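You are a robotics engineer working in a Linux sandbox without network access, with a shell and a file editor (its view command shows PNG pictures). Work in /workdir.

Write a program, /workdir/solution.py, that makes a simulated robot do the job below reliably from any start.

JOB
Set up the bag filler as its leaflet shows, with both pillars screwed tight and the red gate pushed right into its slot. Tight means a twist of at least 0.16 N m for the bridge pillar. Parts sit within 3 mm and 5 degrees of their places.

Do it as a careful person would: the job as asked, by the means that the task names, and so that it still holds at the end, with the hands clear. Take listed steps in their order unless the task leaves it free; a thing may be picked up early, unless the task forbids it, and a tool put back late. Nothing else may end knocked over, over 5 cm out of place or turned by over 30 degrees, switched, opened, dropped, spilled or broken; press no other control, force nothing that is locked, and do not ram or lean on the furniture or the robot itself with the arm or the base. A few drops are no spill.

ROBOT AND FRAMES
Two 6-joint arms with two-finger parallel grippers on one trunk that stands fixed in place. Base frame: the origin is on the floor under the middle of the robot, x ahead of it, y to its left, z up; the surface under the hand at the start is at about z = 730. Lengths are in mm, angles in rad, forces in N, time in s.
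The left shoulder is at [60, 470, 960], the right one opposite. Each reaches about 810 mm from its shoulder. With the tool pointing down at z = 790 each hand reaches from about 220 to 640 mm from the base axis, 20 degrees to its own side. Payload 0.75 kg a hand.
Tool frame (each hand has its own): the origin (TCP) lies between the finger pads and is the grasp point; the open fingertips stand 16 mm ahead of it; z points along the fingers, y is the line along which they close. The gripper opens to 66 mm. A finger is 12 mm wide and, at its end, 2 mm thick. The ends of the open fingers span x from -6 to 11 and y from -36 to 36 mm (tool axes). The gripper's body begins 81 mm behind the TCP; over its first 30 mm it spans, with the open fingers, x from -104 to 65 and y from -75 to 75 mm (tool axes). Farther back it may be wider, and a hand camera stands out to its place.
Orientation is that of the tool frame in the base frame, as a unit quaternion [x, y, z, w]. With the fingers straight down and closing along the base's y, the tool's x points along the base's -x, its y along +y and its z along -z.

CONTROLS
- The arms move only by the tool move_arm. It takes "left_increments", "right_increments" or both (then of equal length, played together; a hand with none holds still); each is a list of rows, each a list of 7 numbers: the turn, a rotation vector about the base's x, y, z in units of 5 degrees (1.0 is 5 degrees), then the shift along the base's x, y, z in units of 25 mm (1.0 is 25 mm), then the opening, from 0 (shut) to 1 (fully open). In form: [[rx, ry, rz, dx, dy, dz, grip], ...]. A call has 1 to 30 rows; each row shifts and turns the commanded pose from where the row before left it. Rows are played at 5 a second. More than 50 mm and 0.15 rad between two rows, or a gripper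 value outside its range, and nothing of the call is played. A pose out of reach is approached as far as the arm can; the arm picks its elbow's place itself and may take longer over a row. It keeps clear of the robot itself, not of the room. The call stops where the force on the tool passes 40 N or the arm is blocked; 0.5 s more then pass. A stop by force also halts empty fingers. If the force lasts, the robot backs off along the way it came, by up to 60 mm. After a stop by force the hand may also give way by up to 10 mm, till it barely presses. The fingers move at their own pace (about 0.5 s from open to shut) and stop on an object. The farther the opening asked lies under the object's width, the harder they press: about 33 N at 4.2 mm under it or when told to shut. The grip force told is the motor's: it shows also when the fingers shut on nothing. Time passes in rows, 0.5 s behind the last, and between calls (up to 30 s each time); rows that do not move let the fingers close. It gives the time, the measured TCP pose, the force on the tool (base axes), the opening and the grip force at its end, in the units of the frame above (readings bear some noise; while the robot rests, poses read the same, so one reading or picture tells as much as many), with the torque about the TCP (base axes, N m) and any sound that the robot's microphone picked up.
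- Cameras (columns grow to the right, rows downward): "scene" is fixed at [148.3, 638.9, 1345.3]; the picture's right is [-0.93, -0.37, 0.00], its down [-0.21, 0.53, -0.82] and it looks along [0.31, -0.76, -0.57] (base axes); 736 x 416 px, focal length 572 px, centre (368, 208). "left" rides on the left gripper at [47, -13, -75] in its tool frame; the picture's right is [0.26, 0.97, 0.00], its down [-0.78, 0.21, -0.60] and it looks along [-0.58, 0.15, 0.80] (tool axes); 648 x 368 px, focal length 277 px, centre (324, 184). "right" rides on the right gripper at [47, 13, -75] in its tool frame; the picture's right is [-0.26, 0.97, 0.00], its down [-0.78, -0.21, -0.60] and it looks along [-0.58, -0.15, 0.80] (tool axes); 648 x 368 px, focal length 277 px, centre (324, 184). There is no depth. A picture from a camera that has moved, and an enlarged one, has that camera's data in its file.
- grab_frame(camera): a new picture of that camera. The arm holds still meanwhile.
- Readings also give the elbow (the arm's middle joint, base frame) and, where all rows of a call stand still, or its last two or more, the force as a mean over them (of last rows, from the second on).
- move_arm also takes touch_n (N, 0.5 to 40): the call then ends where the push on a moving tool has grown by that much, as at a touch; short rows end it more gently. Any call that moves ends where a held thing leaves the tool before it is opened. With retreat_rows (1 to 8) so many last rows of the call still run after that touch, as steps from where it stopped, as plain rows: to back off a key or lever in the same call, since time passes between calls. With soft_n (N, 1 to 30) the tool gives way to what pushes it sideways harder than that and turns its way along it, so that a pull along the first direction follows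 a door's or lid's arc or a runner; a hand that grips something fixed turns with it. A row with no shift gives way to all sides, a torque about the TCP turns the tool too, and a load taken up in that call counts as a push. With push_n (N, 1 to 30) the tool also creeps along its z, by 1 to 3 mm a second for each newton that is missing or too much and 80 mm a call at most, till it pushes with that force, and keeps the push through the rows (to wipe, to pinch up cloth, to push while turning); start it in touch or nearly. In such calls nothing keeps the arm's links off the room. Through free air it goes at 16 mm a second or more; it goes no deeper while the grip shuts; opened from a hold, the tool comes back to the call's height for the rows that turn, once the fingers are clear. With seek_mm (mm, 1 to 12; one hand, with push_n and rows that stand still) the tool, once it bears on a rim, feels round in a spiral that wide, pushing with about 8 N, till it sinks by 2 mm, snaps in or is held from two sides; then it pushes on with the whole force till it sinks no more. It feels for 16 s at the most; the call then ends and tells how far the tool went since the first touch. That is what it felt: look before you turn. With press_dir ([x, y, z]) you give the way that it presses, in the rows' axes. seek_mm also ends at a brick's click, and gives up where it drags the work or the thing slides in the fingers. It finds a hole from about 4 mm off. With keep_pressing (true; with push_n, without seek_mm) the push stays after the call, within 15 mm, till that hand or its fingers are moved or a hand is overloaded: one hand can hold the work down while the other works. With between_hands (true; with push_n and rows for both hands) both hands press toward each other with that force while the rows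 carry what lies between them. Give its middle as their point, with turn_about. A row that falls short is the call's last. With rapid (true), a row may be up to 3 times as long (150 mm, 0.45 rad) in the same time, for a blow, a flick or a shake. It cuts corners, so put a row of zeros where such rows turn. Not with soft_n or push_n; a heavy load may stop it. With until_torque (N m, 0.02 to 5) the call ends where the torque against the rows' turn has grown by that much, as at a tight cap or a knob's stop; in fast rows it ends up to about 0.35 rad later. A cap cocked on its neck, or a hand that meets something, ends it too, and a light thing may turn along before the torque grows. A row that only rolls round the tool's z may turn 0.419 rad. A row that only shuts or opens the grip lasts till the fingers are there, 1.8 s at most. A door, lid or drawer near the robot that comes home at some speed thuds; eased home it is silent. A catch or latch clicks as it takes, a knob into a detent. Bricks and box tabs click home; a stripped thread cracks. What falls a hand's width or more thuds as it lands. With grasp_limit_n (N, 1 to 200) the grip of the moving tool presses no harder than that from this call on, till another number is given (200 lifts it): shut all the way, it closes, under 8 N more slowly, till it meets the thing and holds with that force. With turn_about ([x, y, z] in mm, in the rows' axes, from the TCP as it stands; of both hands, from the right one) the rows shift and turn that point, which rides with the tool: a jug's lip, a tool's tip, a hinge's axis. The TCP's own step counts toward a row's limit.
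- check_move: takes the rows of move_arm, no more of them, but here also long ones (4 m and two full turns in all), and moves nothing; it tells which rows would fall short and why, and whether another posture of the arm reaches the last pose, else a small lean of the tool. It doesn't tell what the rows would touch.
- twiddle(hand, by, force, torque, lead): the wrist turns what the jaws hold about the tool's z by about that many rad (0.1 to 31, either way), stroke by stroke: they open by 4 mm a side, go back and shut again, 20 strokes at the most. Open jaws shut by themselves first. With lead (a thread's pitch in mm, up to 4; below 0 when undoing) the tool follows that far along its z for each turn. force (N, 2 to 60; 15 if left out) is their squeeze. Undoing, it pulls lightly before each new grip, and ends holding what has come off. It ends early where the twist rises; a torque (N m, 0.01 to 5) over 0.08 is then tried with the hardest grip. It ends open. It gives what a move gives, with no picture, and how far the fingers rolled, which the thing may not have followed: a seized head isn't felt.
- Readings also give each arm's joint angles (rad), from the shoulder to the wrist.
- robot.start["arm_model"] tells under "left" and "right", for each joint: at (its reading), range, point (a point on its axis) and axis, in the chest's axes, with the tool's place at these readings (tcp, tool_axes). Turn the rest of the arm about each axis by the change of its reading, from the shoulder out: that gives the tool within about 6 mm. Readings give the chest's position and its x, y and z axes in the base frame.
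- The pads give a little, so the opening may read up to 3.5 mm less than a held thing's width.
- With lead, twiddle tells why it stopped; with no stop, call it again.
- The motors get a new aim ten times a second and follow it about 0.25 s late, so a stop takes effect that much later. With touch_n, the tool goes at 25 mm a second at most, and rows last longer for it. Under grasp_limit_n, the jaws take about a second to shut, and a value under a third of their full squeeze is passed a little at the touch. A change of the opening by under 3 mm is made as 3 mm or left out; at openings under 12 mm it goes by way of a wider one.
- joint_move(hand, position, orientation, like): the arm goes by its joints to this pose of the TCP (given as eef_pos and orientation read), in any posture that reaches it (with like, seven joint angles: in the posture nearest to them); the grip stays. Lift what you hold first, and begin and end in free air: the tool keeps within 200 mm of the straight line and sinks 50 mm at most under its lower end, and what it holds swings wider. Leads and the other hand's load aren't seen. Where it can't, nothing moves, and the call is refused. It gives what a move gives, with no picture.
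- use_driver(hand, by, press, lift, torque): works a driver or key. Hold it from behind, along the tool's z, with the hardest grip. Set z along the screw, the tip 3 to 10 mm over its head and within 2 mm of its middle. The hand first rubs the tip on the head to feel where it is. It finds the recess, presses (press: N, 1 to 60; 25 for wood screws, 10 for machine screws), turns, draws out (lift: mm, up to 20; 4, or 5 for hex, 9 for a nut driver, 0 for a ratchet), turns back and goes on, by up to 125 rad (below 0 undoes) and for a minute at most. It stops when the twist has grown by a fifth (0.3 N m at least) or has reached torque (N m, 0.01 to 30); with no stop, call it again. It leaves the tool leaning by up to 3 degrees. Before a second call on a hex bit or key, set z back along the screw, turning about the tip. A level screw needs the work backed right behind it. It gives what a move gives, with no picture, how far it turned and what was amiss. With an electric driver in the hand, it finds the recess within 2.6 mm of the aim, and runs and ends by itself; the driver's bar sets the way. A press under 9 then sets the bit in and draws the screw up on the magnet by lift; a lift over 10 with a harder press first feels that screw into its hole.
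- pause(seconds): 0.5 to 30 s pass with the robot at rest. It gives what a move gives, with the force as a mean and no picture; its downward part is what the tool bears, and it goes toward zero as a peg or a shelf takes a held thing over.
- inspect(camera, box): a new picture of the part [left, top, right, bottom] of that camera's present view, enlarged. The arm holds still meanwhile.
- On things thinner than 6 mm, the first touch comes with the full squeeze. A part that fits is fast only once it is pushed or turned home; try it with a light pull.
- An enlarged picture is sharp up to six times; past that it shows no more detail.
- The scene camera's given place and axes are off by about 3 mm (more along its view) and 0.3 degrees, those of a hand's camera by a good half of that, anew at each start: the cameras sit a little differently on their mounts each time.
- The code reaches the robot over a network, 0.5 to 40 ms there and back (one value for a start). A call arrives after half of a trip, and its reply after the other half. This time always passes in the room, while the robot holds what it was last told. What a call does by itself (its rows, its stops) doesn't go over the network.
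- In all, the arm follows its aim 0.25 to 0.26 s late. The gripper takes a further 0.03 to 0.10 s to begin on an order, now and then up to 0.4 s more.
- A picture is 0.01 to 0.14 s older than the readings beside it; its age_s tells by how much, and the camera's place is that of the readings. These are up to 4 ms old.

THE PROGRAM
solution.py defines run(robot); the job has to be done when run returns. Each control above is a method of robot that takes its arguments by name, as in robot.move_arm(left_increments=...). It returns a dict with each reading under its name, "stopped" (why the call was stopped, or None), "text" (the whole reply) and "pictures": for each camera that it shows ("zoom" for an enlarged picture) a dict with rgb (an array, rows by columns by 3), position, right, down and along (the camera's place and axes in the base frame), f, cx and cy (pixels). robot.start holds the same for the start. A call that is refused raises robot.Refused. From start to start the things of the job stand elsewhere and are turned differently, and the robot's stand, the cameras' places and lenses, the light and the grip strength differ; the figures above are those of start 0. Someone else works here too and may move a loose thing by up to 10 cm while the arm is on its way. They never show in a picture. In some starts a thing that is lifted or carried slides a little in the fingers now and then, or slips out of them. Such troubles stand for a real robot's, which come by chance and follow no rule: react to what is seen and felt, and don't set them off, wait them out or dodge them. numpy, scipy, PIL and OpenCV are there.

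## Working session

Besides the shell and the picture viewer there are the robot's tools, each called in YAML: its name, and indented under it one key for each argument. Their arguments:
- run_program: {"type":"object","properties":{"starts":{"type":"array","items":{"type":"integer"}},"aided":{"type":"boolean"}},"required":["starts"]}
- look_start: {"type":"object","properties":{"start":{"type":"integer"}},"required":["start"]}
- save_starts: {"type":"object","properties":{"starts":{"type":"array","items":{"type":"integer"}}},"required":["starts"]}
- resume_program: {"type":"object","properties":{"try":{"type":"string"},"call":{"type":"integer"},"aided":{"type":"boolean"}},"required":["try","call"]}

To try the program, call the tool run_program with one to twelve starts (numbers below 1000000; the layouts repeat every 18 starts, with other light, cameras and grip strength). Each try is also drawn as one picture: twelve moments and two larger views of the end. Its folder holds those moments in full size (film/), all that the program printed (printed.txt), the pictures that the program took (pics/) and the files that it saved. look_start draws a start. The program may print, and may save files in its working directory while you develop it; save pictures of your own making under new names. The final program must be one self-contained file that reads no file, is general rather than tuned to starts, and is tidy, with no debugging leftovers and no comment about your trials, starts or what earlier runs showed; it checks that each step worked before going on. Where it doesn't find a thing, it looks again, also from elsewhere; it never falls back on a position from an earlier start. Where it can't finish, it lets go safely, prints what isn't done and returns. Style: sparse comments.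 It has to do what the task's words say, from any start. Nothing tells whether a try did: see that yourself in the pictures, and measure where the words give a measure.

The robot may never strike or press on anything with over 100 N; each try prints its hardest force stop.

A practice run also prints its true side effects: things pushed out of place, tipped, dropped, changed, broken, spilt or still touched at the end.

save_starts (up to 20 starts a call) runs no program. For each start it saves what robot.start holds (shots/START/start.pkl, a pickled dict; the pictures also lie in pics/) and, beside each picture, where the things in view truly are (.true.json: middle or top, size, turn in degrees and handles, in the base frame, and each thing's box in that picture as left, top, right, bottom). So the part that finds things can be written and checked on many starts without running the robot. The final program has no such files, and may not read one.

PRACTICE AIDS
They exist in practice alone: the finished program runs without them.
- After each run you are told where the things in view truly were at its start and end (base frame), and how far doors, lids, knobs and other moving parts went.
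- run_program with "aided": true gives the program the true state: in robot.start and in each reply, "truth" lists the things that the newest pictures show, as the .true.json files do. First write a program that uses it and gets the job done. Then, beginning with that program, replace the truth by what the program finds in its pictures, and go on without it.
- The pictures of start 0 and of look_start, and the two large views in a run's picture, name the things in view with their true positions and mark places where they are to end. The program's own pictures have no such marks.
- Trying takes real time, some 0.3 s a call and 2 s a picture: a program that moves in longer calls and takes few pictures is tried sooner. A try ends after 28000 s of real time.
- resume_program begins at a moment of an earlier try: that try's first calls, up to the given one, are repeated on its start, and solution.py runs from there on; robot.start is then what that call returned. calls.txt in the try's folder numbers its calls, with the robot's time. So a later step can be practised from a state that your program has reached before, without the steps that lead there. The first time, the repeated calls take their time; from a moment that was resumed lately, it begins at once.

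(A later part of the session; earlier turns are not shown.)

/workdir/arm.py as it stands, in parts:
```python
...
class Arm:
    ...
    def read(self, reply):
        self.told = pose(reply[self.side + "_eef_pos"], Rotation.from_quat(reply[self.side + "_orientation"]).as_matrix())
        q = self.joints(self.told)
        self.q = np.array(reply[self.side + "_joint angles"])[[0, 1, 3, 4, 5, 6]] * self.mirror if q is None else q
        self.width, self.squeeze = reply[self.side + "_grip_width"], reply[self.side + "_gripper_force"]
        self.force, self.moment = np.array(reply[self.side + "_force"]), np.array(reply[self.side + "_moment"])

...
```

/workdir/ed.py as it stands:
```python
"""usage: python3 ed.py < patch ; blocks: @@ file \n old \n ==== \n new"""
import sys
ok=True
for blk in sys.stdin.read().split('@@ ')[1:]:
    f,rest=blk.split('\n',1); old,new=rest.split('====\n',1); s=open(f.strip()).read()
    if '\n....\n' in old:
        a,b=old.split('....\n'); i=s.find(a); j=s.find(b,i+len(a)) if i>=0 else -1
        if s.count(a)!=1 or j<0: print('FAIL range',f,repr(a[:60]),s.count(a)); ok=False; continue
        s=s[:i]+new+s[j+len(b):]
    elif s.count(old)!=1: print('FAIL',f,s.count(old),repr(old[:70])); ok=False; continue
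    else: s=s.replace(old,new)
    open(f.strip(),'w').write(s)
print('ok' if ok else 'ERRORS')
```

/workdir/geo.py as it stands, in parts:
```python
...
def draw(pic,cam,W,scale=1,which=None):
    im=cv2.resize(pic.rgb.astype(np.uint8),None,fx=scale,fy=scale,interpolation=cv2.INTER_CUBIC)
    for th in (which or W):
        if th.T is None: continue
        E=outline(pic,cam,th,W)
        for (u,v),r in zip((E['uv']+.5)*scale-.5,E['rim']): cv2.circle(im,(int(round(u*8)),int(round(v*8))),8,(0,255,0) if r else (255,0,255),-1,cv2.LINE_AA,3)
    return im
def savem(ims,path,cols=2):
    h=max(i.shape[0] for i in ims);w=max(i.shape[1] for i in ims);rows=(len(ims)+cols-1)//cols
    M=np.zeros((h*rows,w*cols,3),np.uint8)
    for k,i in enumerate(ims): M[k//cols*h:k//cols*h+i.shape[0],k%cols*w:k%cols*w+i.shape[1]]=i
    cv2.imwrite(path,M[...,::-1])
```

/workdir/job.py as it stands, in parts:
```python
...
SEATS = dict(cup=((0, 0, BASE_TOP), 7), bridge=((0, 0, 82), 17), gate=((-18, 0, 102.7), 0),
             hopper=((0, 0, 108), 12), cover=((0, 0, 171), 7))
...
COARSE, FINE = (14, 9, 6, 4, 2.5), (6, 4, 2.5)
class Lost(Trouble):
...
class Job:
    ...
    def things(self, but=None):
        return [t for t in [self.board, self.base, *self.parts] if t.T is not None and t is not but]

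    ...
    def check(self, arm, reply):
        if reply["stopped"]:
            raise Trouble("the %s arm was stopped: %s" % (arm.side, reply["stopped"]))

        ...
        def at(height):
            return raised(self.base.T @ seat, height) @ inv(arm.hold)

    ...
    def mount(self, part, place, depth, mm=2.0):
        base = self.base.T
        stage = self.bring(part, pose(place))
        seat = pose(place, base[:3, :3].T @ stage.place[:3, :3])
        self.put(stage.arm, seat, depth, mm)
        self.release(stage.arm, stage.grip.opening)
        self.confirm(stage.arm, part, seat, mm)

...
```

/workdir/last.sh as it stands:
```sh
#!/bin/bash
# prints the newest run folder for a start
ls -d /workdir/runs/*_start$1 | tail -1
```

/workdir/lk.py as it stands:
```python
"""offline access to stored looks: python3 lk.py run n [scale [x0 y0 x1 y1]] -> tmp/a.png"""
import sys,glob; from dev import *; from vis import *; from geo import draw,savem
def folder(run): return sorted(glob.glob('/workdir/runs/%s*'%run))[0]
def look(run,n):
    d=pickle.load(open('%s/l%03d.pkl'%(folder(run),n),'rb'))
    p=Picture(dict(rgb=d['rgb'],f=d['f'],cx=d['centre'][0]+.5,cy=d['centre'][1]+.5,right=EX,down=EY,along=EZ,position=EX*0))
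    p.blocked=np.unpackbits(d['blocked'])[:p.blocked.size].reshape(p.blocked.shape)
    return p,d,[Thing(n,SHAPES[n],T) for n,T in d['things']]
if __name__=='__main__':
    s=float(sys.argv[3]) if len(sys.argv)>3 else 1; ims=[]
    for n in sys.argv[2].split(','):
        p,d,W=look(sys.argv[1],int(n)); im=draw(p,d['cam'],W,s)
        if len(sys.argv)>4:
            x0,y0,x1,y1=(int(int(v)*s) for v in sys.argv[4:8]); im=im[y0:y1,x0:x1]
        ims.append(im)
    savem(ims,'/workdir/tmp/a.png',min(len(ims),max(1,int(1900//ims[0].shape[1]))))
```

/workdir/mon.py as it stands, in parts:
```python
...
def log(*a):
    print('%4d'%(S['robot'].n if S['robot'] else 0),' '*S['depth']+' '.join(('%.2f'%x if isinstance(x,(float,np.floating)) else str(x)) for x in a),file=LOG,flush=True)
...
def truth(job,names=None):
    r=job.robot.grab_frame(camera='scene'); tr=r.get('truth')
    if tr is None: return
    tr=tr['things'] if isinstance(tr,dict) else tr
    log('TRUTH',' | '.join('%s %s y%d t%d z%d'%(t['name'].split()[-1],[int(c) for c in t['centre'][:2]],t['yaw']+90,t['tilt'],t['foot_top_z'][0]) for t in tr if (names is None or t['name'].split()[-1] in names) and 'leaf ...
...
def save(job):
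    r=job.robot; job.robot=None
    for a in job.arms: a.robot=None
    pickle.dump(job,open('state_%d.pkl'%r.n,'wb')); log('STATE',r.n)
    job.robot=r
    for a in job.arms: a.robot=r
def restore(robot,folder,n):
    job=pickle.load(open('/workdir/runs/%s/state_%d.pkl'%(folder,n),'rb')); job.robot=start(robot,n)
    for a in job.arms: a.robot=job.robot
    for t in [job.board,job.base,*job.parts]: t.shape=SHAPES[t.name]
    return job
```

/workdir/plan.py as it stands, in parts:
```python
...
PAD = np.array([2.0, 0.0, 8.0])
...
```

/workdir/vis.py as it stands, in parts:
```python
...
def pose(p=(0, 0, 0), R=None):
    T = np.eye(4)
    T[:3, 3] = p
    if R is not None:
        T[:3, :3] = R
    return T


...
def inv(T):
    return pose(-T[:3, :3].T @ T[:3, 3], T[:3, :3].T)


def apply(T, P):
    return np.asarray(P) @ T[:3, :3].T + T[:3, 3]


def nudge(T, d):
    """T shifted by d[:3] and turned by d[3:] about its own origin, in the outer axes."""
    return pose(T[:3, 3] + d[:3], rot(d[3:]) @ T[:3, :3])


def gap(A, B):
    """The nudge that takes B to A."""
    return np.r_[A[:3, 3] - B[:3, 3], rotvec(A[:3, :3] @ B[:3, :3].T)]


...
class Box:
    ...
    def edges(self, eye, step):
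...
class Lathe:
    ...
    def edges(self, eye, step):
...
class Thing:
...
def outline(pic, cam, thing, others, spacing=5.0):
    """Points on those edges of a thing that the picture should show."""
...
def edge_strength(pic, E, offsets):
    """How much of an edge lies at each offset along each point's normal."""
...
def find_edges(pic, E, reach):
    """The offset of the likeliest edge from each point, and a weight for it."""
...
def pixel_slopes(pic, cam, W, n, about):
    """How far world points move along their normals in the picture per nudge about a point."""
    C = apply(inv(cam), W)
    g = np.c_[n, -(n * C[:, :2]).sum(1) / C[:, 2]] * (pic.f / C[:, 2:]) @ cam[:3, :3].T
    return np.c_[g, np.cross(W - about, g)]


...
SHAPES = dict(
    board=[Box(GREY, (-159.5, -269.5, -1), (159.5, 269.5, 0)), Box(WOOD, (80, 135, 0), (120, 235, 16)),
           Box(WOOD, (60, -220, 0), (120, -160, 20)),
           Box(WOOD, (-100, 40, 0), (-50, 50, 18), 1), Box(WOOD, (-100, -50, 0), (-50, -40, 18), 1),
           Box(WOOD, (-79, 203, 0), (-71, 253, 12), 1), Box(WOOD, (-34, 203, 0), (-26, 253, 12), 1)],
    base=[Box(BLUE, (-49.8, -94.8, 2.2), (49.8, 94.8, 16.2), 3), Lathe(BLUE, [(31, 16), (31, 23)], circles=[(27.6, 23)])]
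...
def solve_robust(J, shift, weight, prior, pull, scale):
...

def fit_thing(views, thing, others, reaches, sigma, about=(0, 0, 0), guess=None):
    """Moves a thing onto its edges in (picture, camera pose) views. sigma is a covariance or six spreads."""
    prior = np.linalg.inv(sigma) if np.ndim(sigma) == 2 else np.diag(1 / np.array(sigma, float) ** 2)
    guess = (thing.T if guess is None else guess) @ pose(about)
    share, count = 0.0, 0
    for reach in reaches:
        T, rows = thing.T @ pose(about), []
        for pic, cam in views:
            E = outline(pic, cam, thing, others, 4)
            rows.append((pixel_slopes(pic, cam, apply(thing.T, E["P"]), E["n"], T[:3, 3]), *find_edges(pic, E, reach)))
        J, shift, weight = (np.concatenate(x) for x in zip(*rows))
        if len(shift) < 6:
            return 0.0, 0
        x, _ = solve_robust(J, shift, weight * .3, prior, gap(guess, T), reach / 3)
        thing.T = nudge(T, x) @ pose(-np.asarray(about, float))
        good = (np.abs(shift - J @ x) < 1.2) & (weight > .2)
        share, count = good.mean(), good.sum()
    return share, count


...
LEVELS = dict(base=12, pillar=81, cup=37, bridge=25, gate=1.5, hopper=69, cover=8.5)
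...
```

View /workdir/tmp/a.png

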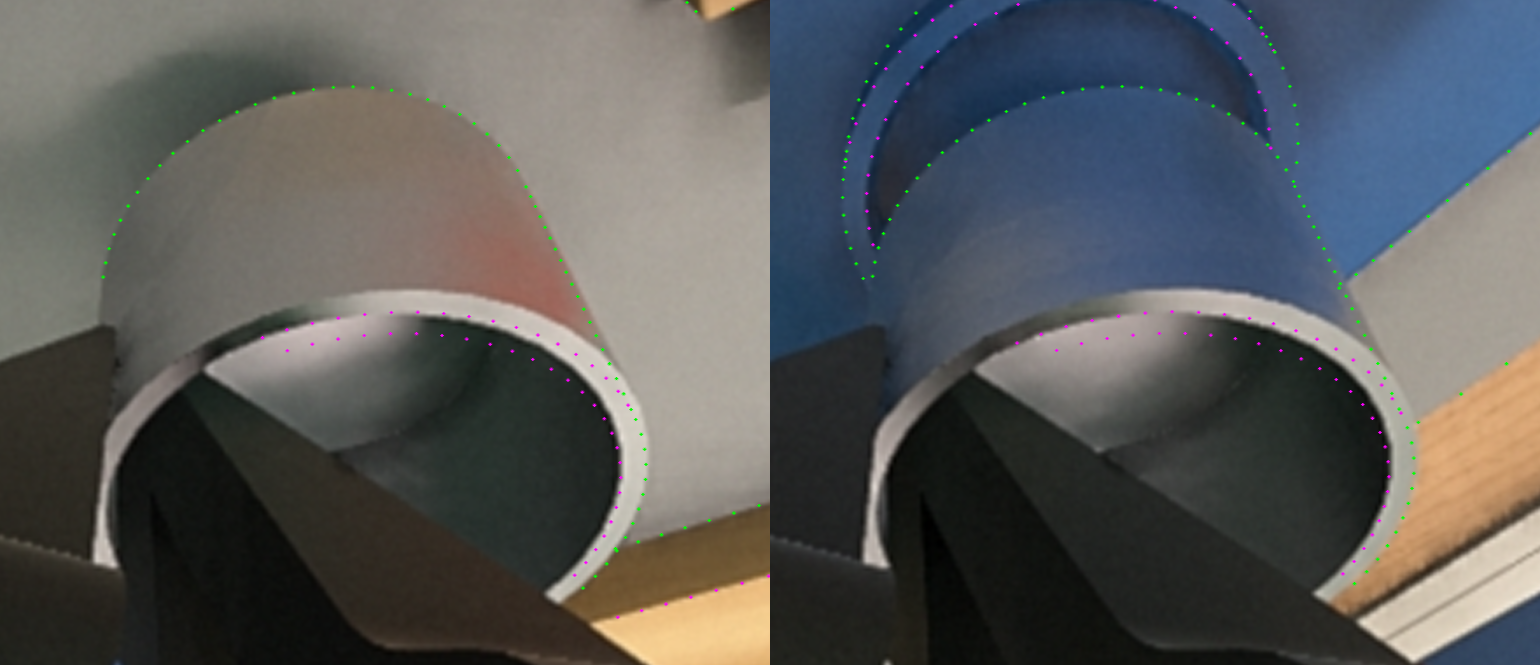

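```bash
cd /workdir && python3 lk.py r015 57,58,59 2.6 280 10 520 220; grep -n "look 5[5-9]\|watch cup\|spot cup" runs/r015/mon.txt
```

```text
13:  19  spot cup (array([368.7 , 150.13, 738.6 ]), 0) cup 0.87/167 cup 0.48/130 cup 0.53/140 cup 0.32/41
228: 482  look 55 l [460.8  65.5 860.9] surp [-0.15  0.15  0.08  0.04  0.05  0.02] base [-0.07  0.16 -0.1 ] cam 0.96/79 base 0.99/132
229: 483   look 56 l [460.8  65.5 860.9] surp [ 0.03 -0.01 -0.01  0.02  0.02  0.02] base [0. 0. 0.] cam 0.98/190 base 0.99/132
234: 486   look 57 l [336.9 149.5 887.4] surp [-0.38 -0.    0.51 -0.06 -0.09 -0.01] base [-0.14 -0.06 -0.04] cam 0.85/274 base 0.65/86
235: 486  watch cup [368.99 150.14 738.89] moved [ 0.28  0.02  0.29 -0.   -0.   -0.  ] cup 0.88/129
237: 489   look 58 l [349.5 133.5 825.4] surp [-0.36  0.15  0.02  0.1   0.01  0.05] base [0. 0. 0.] cam 0.93/165 base 1.00/12
238: 489  watch cup [368.87 150.03 738.84] moved [-0.12 -0.12 -0.05  0.   -0.   -0.  ] cup 0.79/141
240: 491   look 59 l [350.1 131.9 777.4] surp [-0.38  0.2   0.11 -0.   -0.02  0.  ] base [0. 0. 0.] cam 0.93/94 base 0.62/15
241: 491  watch cup [369.12 149.95 738.55] moved [ 0.25 -0.08 -0.29 -0.   -0.   -0.  ] cup 0.91/124
```

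View /workdir/tmp/a.png

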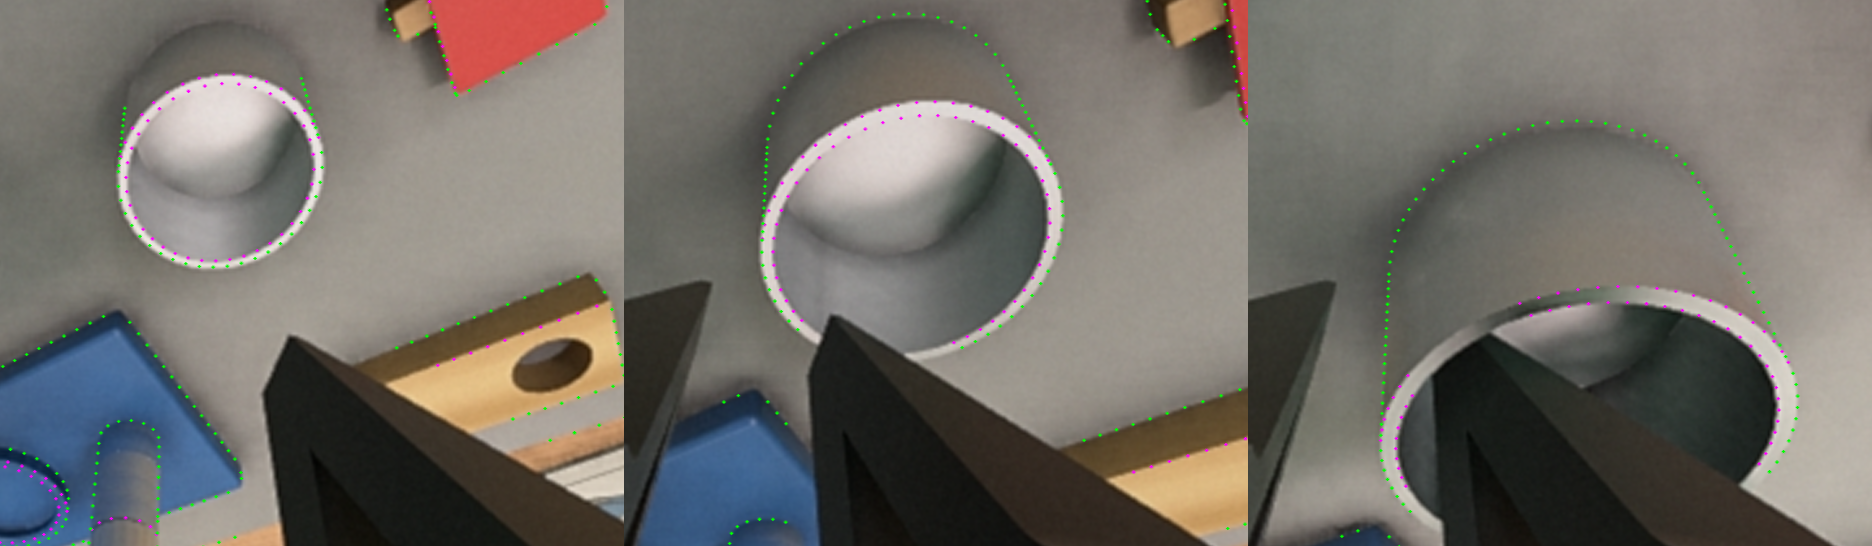

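```bash
cd /workdir && python3 ed.py <<'E'
@@ vis.py
# The lines of a finger's silhouette, in the same terms, with the number of points to take on each.
====
SCATTER = np.random.default_rng(0).normal(size=(6000, 6))


def hunt(views, thing, others, spread, about=(0, 0, 0), span=45):
    """Tries many nudges of a thing at once and keeps the one that puts most of its outline on edges."""
    T, rows = thing.T @ pose(about), []
    for pic, cam in views:
        E = outline(pic, cam, thing, others, 5)
        if len(E["uv"]):
            rows.append((pixel_slopes(pic, cam, apply(thing.T, E["P"]), E["n"], T[:3, 3]),
                         edge_strength(pic, E, np.arange(-span, span + .1, .5))))
    if not rows:
        return
    J, S = (np.concatenate(x) for x in zip(*rows))
    S = np.pad(S * S / (S * S + 100), ((0, 0), (1, 1))).astype(np.float32)
    moves = np.vstack([np.zeros(6), SCATTER * spread])
    for blur, shrink in ((4, .3), (2, .1), (1, 0)):
        k = np.clip(np.rint(2 * (J @ moves.T + span) + 1).astype(int), 0, S.shape[1] - 1)
        score = np.take_along_axis(cv2.GaussianBlur(S, (17, 1), blur), k, 1).mean(0) * (1 - .004 * ((moves / spread) ** 2).sum(1))
        best = moves[np.argsort(-score)[:25]]
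        moves = np.vstack([best, (best[:, None] + SCATTER[:150] * spread * shrink).reshape(-1, 6)])
    thing.T = nudge(T, best[0]) @ pose(-np.asarray(about, float))


# The lines of a finger's silhouette, in the same terms, with the number of points to take on each.
E
cat > h1.py <<'E'
from lk import *; from plan import PAD; import time
def deg(d): return np.r_[d[:3],np.degrees(d[3:])]
ims=[]
for n in range(1,62):
    p,d,W=look('r015',n)
    if not d['held']: continue
    part=Thing(d['held'],SHAPES[d['held']],d['first']); about=apply(inv(d['first']),PAD); t=time.time()
    sp=np.array([2.5,.4,2.5,.03,.06,.03])
    hunt([(p,d['mount'])],part,[],sp,about); a=deg(gap(part.T@pose(about),d['first']@pose(about)))
    r=fit_thing([(p,d['mount'])],part,[],(4,2.5,2),sp*1.5,about,d['first'])
    print(n,d['held'],a,deg(gap(part.T@pose(about),d['first']@pose(about))),'old',deg(gap(d['hold']@pose(about),d['first']@pose(about))),r,round(time.time()-t,2))
    if n>=60: ims.append(draw(p,d['mount'],[part],3.5)[105:770,1050:1820])
savem(ims,'tmp/a.png')
E
python3 h1.py
```

```text
ok
10 pillar [ 0.23  1.07 -0.42  0.65 -0.08 -0.57] [-0.05  1.12 -0.02  0.73 -0.08 -0.58] old [ 0.01  1.07 -0.11  0.66 -0.14 -0.66] (np.float64(0.9523809523809523), np.int64(140)) 0.04
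11 pillar [ 0.23  1.07 -0.42  0.65 -0.08 -0.57] [ 0.09  1.09 -0.13  0.71 -0.21 -0.56] old [ 0.13  1.03 -0.2   0.63 -0.23 -0.63] (np.float64(0.9251700680272109), np.int64(136)) 0.03
12 pillar [ 0.23  1.07 -0.42  0.65 -0.08 -0.57] [ 0.09  1.08 -0.13  0.71 -0.18 -0.57] old [ 0.14  1.01 -0.21  0.63 -0.22 -0.62] (np.float64(0.8843537414965986), np.int64(130)) 0.03
13 pillar [ 0.23  1.07 -0.42  0.65 -0.08 -0.57] [ 0.11  1.07 -0.18  0.69 -0.21 -0.55] old [ 0.16  1.01 -0.26  0.62 -0.25 -0.61] (np.float64(0.9251700680272109), np.int64(136)) 0.03
35 pillar [-0.3   0.35 -0.03  0.15 -0.03 -0.48] [-0.24  0.35 -0.09  0.23  0.04 -0.08] old [-0.19  0.32 -0.16  0.22  0.01 -0.12] (np.float64(0.9210526315789473), np.int64(105)) 0.02
36 pillar [-0.38  0.53  0.07  0.23  0.19  0.22] [-0.15  0.39 -0.28  0.14 -0.12 -0.08] old [-0.13  0.37 -0.32  0.13 -0.13 -0.12] (np.float64(0.9385964912280702), np.int64(107)) 0.02
37 pillar [-0.25  0.45 -0.13  0.32  0.    0.33] [-0.26  0.4  -0.05  0.17  0.04 -0.08] old [-0.21  0.37 -0.14  0.16  0.01 -0.13] (np.float64(0.9035087719298246), np.int64(103)) 0.02
38 pillar [-0.14  0.4  -0.2   0.41  0.03  1.65] [-0.17  0.38 -0.2   0.18 -0.01 -0.08] old [-0.14  0.35 -0.24  0.2  -0.   -0.12] (np.float64(0.8333333333333334), np.int64(95)) 0.03
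39 pillar [-0.58  0.47  0.47  0.11  0.26 -0.45] [-0.11  0.39 -0.3   0.16 -0.12 -0.08] old [-0.07  0.37 -0.35  0.16 -0.13 -0.13] (np.float64(0.9380530973451328), np.int64(106)) 0.02
60 cup [ 0.78  0.14  0.14 -0.67 -1.08 -0.68] [ 0.96  0.19  0.41 -0.79 -0.84 -0.01] old [ 0.16  0.27 -0.52  0.36  1.04 -0.2 ] (np.float64(0.9615384615384616), np.int64(125)) 0.02
61 cup [ 1.15  0.27  0.33 -0.25 -1.18  0.41] [ 0.98  0.11  0.3  -0.5  -1.01 -0.08] old [ 0.12  0.24 -0.31  0.44  1.11 -0.17] (np.float64(0.9689922480620154), np.int64(125)) 0.03
```

View /workdir/tmp/a.png

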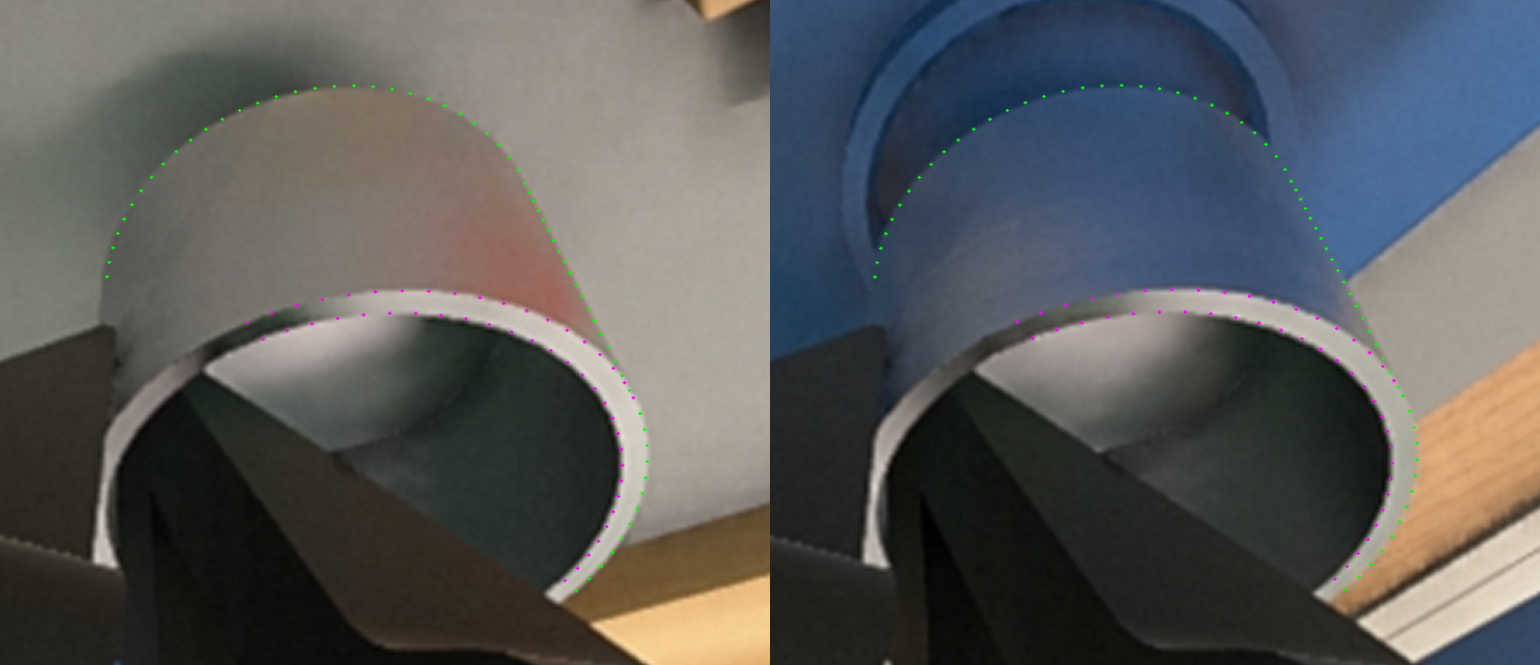

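```bash
cd /workdir && python3 - <<'E'
s=open('vis.py').read()
a=s.index('def fit_thing('); b=s.index("# The lines of a finger's silhouette")
new='''SCATTER = np.random.default_rng(0).normal(size=(6000, 6))


def hunt(views, thing, others, spread, about, span=45):
    """Tries many nudges of a thing at once and keeps the one that puts most of its outline on edges."""
    T, rows = thing.T @ pose(about), []
    for pic, cam in views:
        E = outline(pic, cam, thing, others)
        if len(E["uv"]):
            rows.append((pixel_slopes(pic, cam, apply(thing.T, E["P"]), E["n"], T[:3, 3]),
                         edge_strength(pic, E, np.arange(-span, span + .1, .5))))
    if not rows:
        return
    J, S = (np.concatenate(x)[::sum(len(r[0]) for r in rows) // 300 + 1] for x in zip(*rows))
    S = np.pad(S * S / (S * S + 100), ((0, 0), (1, 1))).astype(np.float32)
    moves = np.vstack([np.zeros(6), SCATTER * spread])
    for blur, shrink in ((4, .3), (2, .1), (1, 0)):
        k = np.clip(np.rint(2 * (J @ moves.T + span) + 1).astype(int), 0, S.shape[1] - 1)
        score = np.take_along_axis(cv2.GaussianBlur(S, (17, 1), blur), k, 1).mean(0)
        best = moves[np.argsort(score * (.004 * ((moves / spread) ** 2).sum(1) - 1))[:25]]
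        moves = np.vstack([best, (best[:, None] + SCATTER[:150] * spread * shrink).reshape(-1, 6)])
    thing.T = nudge(T, best[0]) @ pose(-about)


def fit_thing(views, thing, others, spread, about=(0, 0, 0)):
    """Moves a thing onto its edges in (picture, camera pose) views; gives the share and count of those found."""
    spread, about = np.array(spread, float), np.array(about, float)
    guess = thing.T @ pose(about)
    hunt(views, thing, others, spread, about)
    if spread.max() > 3:
        hunt(views, thing, others, spread / 3, about)
    for reach in (4, 2.5, 2):
        T, rows = thing.T @ pose(about), []
        for pic, cam in views:
            E = outline(pic, cam, thing, others, 4)
            rows.append((pixel_slopes(pic, cam, apply(thing.T, E["P"]), E["n"], T[:3, 3]), *find_edges(pic, E, reach)))
        J, shift, weight = (np.concatenate(x) for x in zip(*rows))
        if len(shift) < 6:
            return 0.0, 0
        x, _ = solve_robust(J, shift, weight * .3, np.diag(spread ** -2), gap(guess, T), reach / 3)
        thing.T = nudge(T, x) @ pose(-about)
    good = (np.abs(shift - J @ x) < 1.2) & (weight > .2)
    return good.mean(), good.sum()


'''
open('vis.py','w').write(s[:a]+new+s[b:])
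E
python3 ed.py <<'E'
@@ job.py
                fit_thing([(pic, pic.told)], base, [], COARSE, (10, 10, .1, 1e-3, 1e-3, .1))
====
                fit_thing([(pic, pic.told)], base, [], (8, 8, .1, 1e-3, 1e-3, .08))
@@ job.py
        share, count = fit_thing([view], self.base, self.things(), COARSE if mm > 1 else FINE, (mm, mm, 1e-3, 1e-6, 1e-6, mm / 100))
====
        share, count = fit_thing([view], self.base, self.things(), (mm, mm, 1e-3, 1e-6, 1e-6, mm / 100))
@@ job.py
    def see_hold(self, arm, pic):
....
        return fit_thing(views, part, self.things(), reaches, (mm, mm, min(mm, 6), lean, lean, mm / 50), (0, 0, LEVELS[part.name]))
====
    def see_hold(self, arm, pic):
        best = .5, None
        for wide in (1, 3):
            part = Thing(arm.held.name, arm.held.shape, arm.hold)
            share, count = fit_thing([(pic, arm.mount)], part, [], (2 * wide, .5, 2 * wide, .03, .04 * wide, .03), apply(inv(arm.hold), PAD))
            if share > best[0] and count > 15:
                best = share, part.T
            if best[0] > .8:
                break
        if best[1] is None:
            raise Lost("the %s is not in the hand" % arm.held.name)
        arm.hold = best[1]

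    def fit_standing(self, views, part, mm):
        lean = .03 if part is self.bridge else 1e-4
        return fit_thing(views, part, self.things(), (mm, mm, min(mm, 3), lean, lean, mm / 70), (0, 0, LEVELS[part.name]))
@@ job.py
            share, count = self.fit_standing(views, part, COARSE, 10)
====
            share, count = self.fit_standing(views, part, 6)
@@ job.py
        share, count = self.fit_standing([self.look(arm)], part, COARSE if mm > 2 else FINE, mm)
====
        share, count = self.fit_standing([self.look(arm)], part, mm)
@@ job.py
        share, count = fit_thing([view], part, self.things(), COARSE, (3, 3, 3, .04, .04, .04), (0, 0, LEVELS[part.name]))
====
        share, count = fit_thing([view], part, self.things(), (2, 2, 2, .02, .02, .02), (0, 0, LEVELS[part.name]))
@@ job.py
            share, count = fit_thing([view], seen, self.things(pillar), FINE, (.5, .5, 2, .005, .005, .005), (0, 0, 60))
====
            share, count = fit_thing([view], seen, self.things(pillar), (.5, .5, 2, .005, .005, .005), (0, 0, 60))
@@ job.py
        self.look(arm)
        for _ in range(4):
            self.check(arm, arm.go(at(depth + 4), 6))
====
        self.look(arm)
        for _ in range(4):
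            self.check(arm, arm.go(at(depth + 9), 6))
E
cat > solution.py <<'E'
import sys; sys.path.insert(0,'/workdir')
from mon import *
def run(robot):
    job=restore(robot,'r015',484)
    try:
        job.mount(job.cup,*SEATS['cup']); save(job); job.mount(job.bridge,*SEATS['bridge']); save(job)
    except Exception: log(traceback.format_exc()); print('failed')
    truth(job)
E
python3 -c "import job"
```

```text
ok
```

resume_program:
  try: "015_start3"
  call: 484
  aided: true

```text
start 3: the program ran to its end; ended at 794 s after 146 calls; force stops 0; side effects: none; picture: runs/016_start3/film.png
truly, at the start (base frame, mm): catch cup middle [370.0, 153.0, 758.0], turned -90.0 degrees; hopper bridge middle [320.0, 0.0, 760.0], turned -90.0 degrees; slide gate middle [356.0, 228.0, 763.0], turned -90.0 degrees; button hopper middle [490.0, -190.0, 782.0], turned -90.0 degrees; hopper cover middle [350.0, -190.0, 754.0], turned -90.0 degrees; bridge pillar middle [500.0, 215.0, 788.0], turned -90.0 degrees; bridge pillar middle [500.0, 155.0, 788.0], turned -90.0 degrees; filler board middle [400.0, 0.0, 744.0], turned -90.0 degrees; filler base middle [460.0, 0.0, 753.0], turned -90.0 degrees; bag filler leaflet middle [696.0, 85.0, 863.0], turned -85.0 degrees
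truly, at the end (base frame, mm): catch cup middle [460.0, 1.0, 774.0], turned -111.0 degrees; hopper bridge middle [455.0, 0.0, 840.0], turned -90.0 degrees; slide gate middle [356.0, 228.0, 763.0], turned -90.0 degrees; button hopper middle [491.0, -190.0, 782.0], turned -90.0 degrees; hopper cover middle [351.0, -190.0, 754.0], turned -90.0 degrees; bridge pillar middle [461.0, 69.0, 805.0], turned -109.0 degrees; bridge pillar middle [460.0, -67.0, 805.0], turned -128.0 degrees; filler base middle [460.0, 1.0, 753.0], turned -90.0 degrees; filler board middle [401.0, 0.0, 744.0], turned -90.0 degrees; bag filler leaflet middle [696.0, 85.0, 863.0], turned -85.0 degrees
```

```bash
cd /workdir; d=$(./last.sh 3); echo $d; cat $d/mon.txt
```

```text
/workdir/runs/016_start3
 484 PICK cup left t12 w2 az-47>-72 to [458.  -3. 755.] cost 0.3
 486   look 1 l [336.9 149.6 887.3] surp [-0.37 -0.1   0.38 -0.09 -0.05  0.01] base [-0.11 -0.04 -0.03] cam 0.85/276 base 0.66/86
 486  watch cup [368.98 150.19 738.9 ] moved [ 0.28  0.06  0.3  -0.   -0.   -0.  ] cup 0.88/128
 487  grip 16 16.40 0.00 shift [-1.01 -0.64 -0.18 -0.13 -0.17 -0.36]
 489   look 2 l [348.5 131.8 825.2] surp [-0.57  0.32  0.16  0.13 -0.04  0.06] base [0. 0. 0.] cam 0.91/160 base 0.64/14
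 489  watch cup [368.86 150.   738.9 ] moved [-0.12 -0.19 -0.   -0.   -0.    0.  ] cup 0.76/134
 491  settle 2 [ 0.36 -0.23 -1.29 -0.19  0.11 -0.3 ]
 493   look 3 l [350.1 134.1 777.2] surp [-0.14  0.11  0.15 -0.02 -0.01 -0.  ] base [0. 0. 0.] cam 0.99/83 base 1.00/12
 493  watch cup [368.93 149.94 738.69] moved [ 0.07 -0.06 -0.21  0.   -0.    0.  ] cup 0.91/128
 497  settle 4 [ 0.43  0.17 -0.2  -0.04 -0.28  0.07]
 498  grip 0 2.50 32.80 shift [ 0.54 -0.24  0.17 -0.05  0.02 -0.13]
 500  look 4 l [351.1 132.3 813.5] surp [-0.16  0.24  0.05  0.05 -0.02  0.07] base [0. 0. 0.] cup 0.95/124 cam 0.95/88 base 0.00/0 hold [ 0.48 -0.23  0.97 -0.38 -1.4  -0.04]
 500 PUT
 502  look 5 l [432.6 -10.4 828.1] surp [-0.7  -0.06  0.01  0.04  0.03 -0.07] base [ 0.09 -0.    0.08] cup 0.95/125 cam 0.72/195 base 0.87/155 hold [ 0.53 -0.35  0.99 -0.28 -1.4  -0.1 ]
 504  look 6 l [433.8 -11.9 811.5] surp [ 0.12  0.02  0.01  0.01 -0.03 -0.02] base [-0.13 -0.02  0.02] cup 0.86/113 cam 0.84/179 base 0.79/143 hold [ 0.52 -0.37  1.1  -0.42 -1.28 -0.06]
 511  settle 7 [ 0.02 -0.01  0.13  0.02 -0.01  0.06]
 512  look 7 l [435.5 -11.3 806.6] surp [-0.1   0.01 -0.01 -0.03 -0.01  0.  ] base [ 0.16  0.01 -0.02] cup 0.87/114 cam 0.84/183 base 0.82/147 hold [ 0.52 -0.37  1.08 -0.41 -1.29 -0.07]
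 518  advance 11 -> -3.50 reached -0.71 off [ 0.18  0.53 -0.   -0.29 -0.13 -0.18] F [-0.1 -1.7  5.7]
 518 RELEASE
 520  grip 16 15.50 0.00 shift [-0.55  1.43 -3.61  0.22  0.12  0.13]
 522  look 8 l [434.7  -9.2 831.3] surp [-0.38 -0.08 -0.05 -0.02  0.02  0.02] base [ 0.06  0.01 -0.03] cam 0.86/229 base 0.80/146
 522 confirm cup [-0.91  1.    0.5  -0.04 -0.12  0.  ] cup 0.94/134
 523 TRUTH cup [460, 1] y-21 t0 z755 | base [460, 1] y0 t0 z739
 523 STATE 523
 523 PICK bridge right t18 w46 az89>89 to [458.  -3. 821.] cost 1.1
 526   look 9 r [323.6 -37.4 889.1] surp [-0.49  0.21  0.3   0.05  0.07  0.13] base [ 0.04  0.07 -0.  ] cam 0.78/241 base 0.58/77
 526  watch bridge [323.9   -3.33 741.18] moved [-0.05 -0.48  0.4  -0.14  0.79  0.03] bridge 0.89/178
 527  grip 64 63.90 0.00 shift [ 1.06  0.99  0.33  0.33 -0.18 -0.07]
 529   look 10 r [323.3  -5.4 829. ] surp [-0.45  0.47  0.42  0.01 -0.01  0.09] base [ 0.04  0.08 -0.  ] cam 0.81/211 base 0.58/76
 529  watch bridge [323.78  -3.09 740.97] moved [-0.12  0.25 -0.21 -0.01  0.12  0.05] bridge 0.94/233
 530  settle 1 [-0.14 -1.21 -1.08 -0.5   0.28  0.36]
 532   look 11 r [323.9  -3.1 782.7] surp [-0.21 -0.02 -0.2   0.02  0.02  0.04] base [0. 0. 0.] cam 0.74/102 base 0.52/39
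 532  watch bridge [323.71  -3.11 740.99] moved [-0.08 -0.03  0.02  0.03  0.03 -0.05] bridge 0.88/299
 540  settle 8 [ 0.2  -0.31 -0.1   0.13 -0.08 -0.14]
 541  grip 0 45.60 33.00 shift [ 0.56 -0.56 -0.45 -0.16 -0.12 -0.32]
 543  look 12 r [323.9  -4.3 814. ] surp [-0.14  0.08  0.36 -0.   -0.05  0.02] base [ 0.03  0.08 -0.01] bridge 0.87/254 cam 0.70/143 base 0.57/67 hold [-0.09 -0.46  0.53 -0.06 -0.65  0.11]
 543 PUT
 545  look 13 r [458.6  -3.6 897.6] surp [0. 0. 0. 0. 0. 0.] base [0. 0. 0.] bridge 0.83/241 cam 0.24/81 cam 0.23/78 base 0.88/7 hold [-0.08 -0.45  0.55 -0.08 -0.38  0.16]
 547  look 14 r [457.3  -4.4 885.9] surp [-0.08 -0.4  -0.16 -0.04  0.03  0.06] base [0. 0. 0.] bridge 0.84/245 cam 0.83/70 base 0.78/7 hold [-0.09 -0.46  0.59 -0.07 -0.39  0.14]
 557  settle 10 [-0.65 -0.64 -0.48  0.02 -0.06  0.21]
 558  look 15 r [459.2  -3.  884.9] surp [-0.01 -0.08  0.    0.03  0.02  0.03] base [0. 0. 0.] bridge 0.83/242 cam 0.80/69 base 0.78/7 hold [-0.09 -0.46  0.57 -0.09 -0.38  0.16]
 568  settle 10 [ 0.48 -1.03  0.68 -0.08  0.35 -0.09]
 569  look 16 r [457.8  -2.7 883.6] surp [ 0.04 -0.02 -0.07  0.01 -0.    0.  ] base [0. 0. 0.] bridge 0.85/246 cam 0.90/71 base 0.70/7 hold [-0.09 -0.46  0.57 -0.11 -0.38  0.18]
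 579  settle 10 [ 0.05  0.89  3.65  0.32 -0.08 -0.14]
 580  look 17 r [458.5  -4.3 880.8] surp [-0.03 -0.03  0.   -0.    0.   -0.02] base [0. 0. 0.] bridge 0.84/244 cam 0.87/80 base 0.70/7 hold [-0.08 -0.46  0.57 -0.08 -0.38  0.17]
 583  settle 3 [-0.    0.05 -0.53  0.08  0.01  0.06]
 585  advance 21 -> -3.50 reached 20.82 off [ 0.16  0.92  0.    0.17 -0.31  0.31] F [ 2.8  3.2 -0.2]
 586  look 18 r [458.7  -2.7 884.2] surp [ 0.03  0.02  0.02  0.02  0.   -0.  ] base [0. 0. 0.] bridge 0.83/241 cam 0.77/65 base 0.78/7 hold [-0.08 -0.46  0.56 -0.08 -0.36  0.18]
 588  look 19 r [458.2  -3.2 896.2] surp [-0.01  0.01 -0.    0.   -0.   -0.  ] base [0. 0. 0.] bridge 0.83/241 cam 0.74/58 base 1.00/7 hold [-0.07 -0.46  0.56 -0.06 -0.37  0.18]
 598  settle 10 [ 1.9   1.81  3.41  0.56 -0.29 -0.06]
 599  look 20 r [456.8  -5.  881. ] surp [ 0.02  0.02  0.02  0.    0.01 -0.  ] base [0. 0. 0.] bridge 0.84/244 cam 0.80/74 base 0.62/8 hold [-0.1  -0.47  0.6  -0.11 -0.38  0.17]
 609  settle 10 [ 0.46  1.46  2.33  0.31 -0.26 -0.06]
 610  look 21 r [458.2  -4.9 882.1] surp [ 0.03  0.01 -0.    0.01  0.   -0.  ] base [0. 0. 0.] bridge 0.83/242 cam 0.86/84 base 0.73/8 hold [-0.08 -0.46  0.56 -0.07 -0.37  0.18]
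 613  settle 3 [-0.24 -0.25  0.2   0.15  0.25  0.04]
 614  look 22 r [458.5  -3.3 884.2] surp [-0.   -0.03 -0.03 -0.    0.01  0.  ] base [0. 0. 0.] bridge 0.83/242 cam 0.82/72 base 0.78/7 hold [-0.08 -0.46  0.56 -0.05 -0.37  0.18]
 624  advance 21 -> -3.50 reached -0.13 off [-0.13 -0.28 -0.    0.19 -0.08  0.  ] F [-1.3 -1.9  5.7]
 624 RELEASE
 626  grip 64 63.50 0.10 shift [-0.32  0.39  0.2   0.14  0.13 -0.01]
 628  look 23 r [458.2  -3.2 906.7] surp [ 0.03 -0.21 -0.44 -0.05  0.03  0.01] base [0. 0. 0.] cam 0.97/153 base 1.00/29
 628 confirm bridge [-0.12 -0.09 -0.04  0.25 -0.25  0.01] bridge 0.81/202
 629 TRUTH bridge [455, 0] y0 t0 z821 | base [460, 1] y0 t0 z739
 629 STATE 629
 630 TRUTH cup [460, 1] y-21 t0 z755 | bridge [455, 0] y0 t0 z821 | gate [356, 228] y0 t0 z751 | hopper [491, -190] y0 t0 z747 | cover [351, -190] y0 t0 z739 | pillar [461, 69] y-19 t0 z755 | pillar [460, -67] y-38 t0 z755 | base [460, 1] y0 t0 z739 | board [401, 0] y0 t0 z730
```

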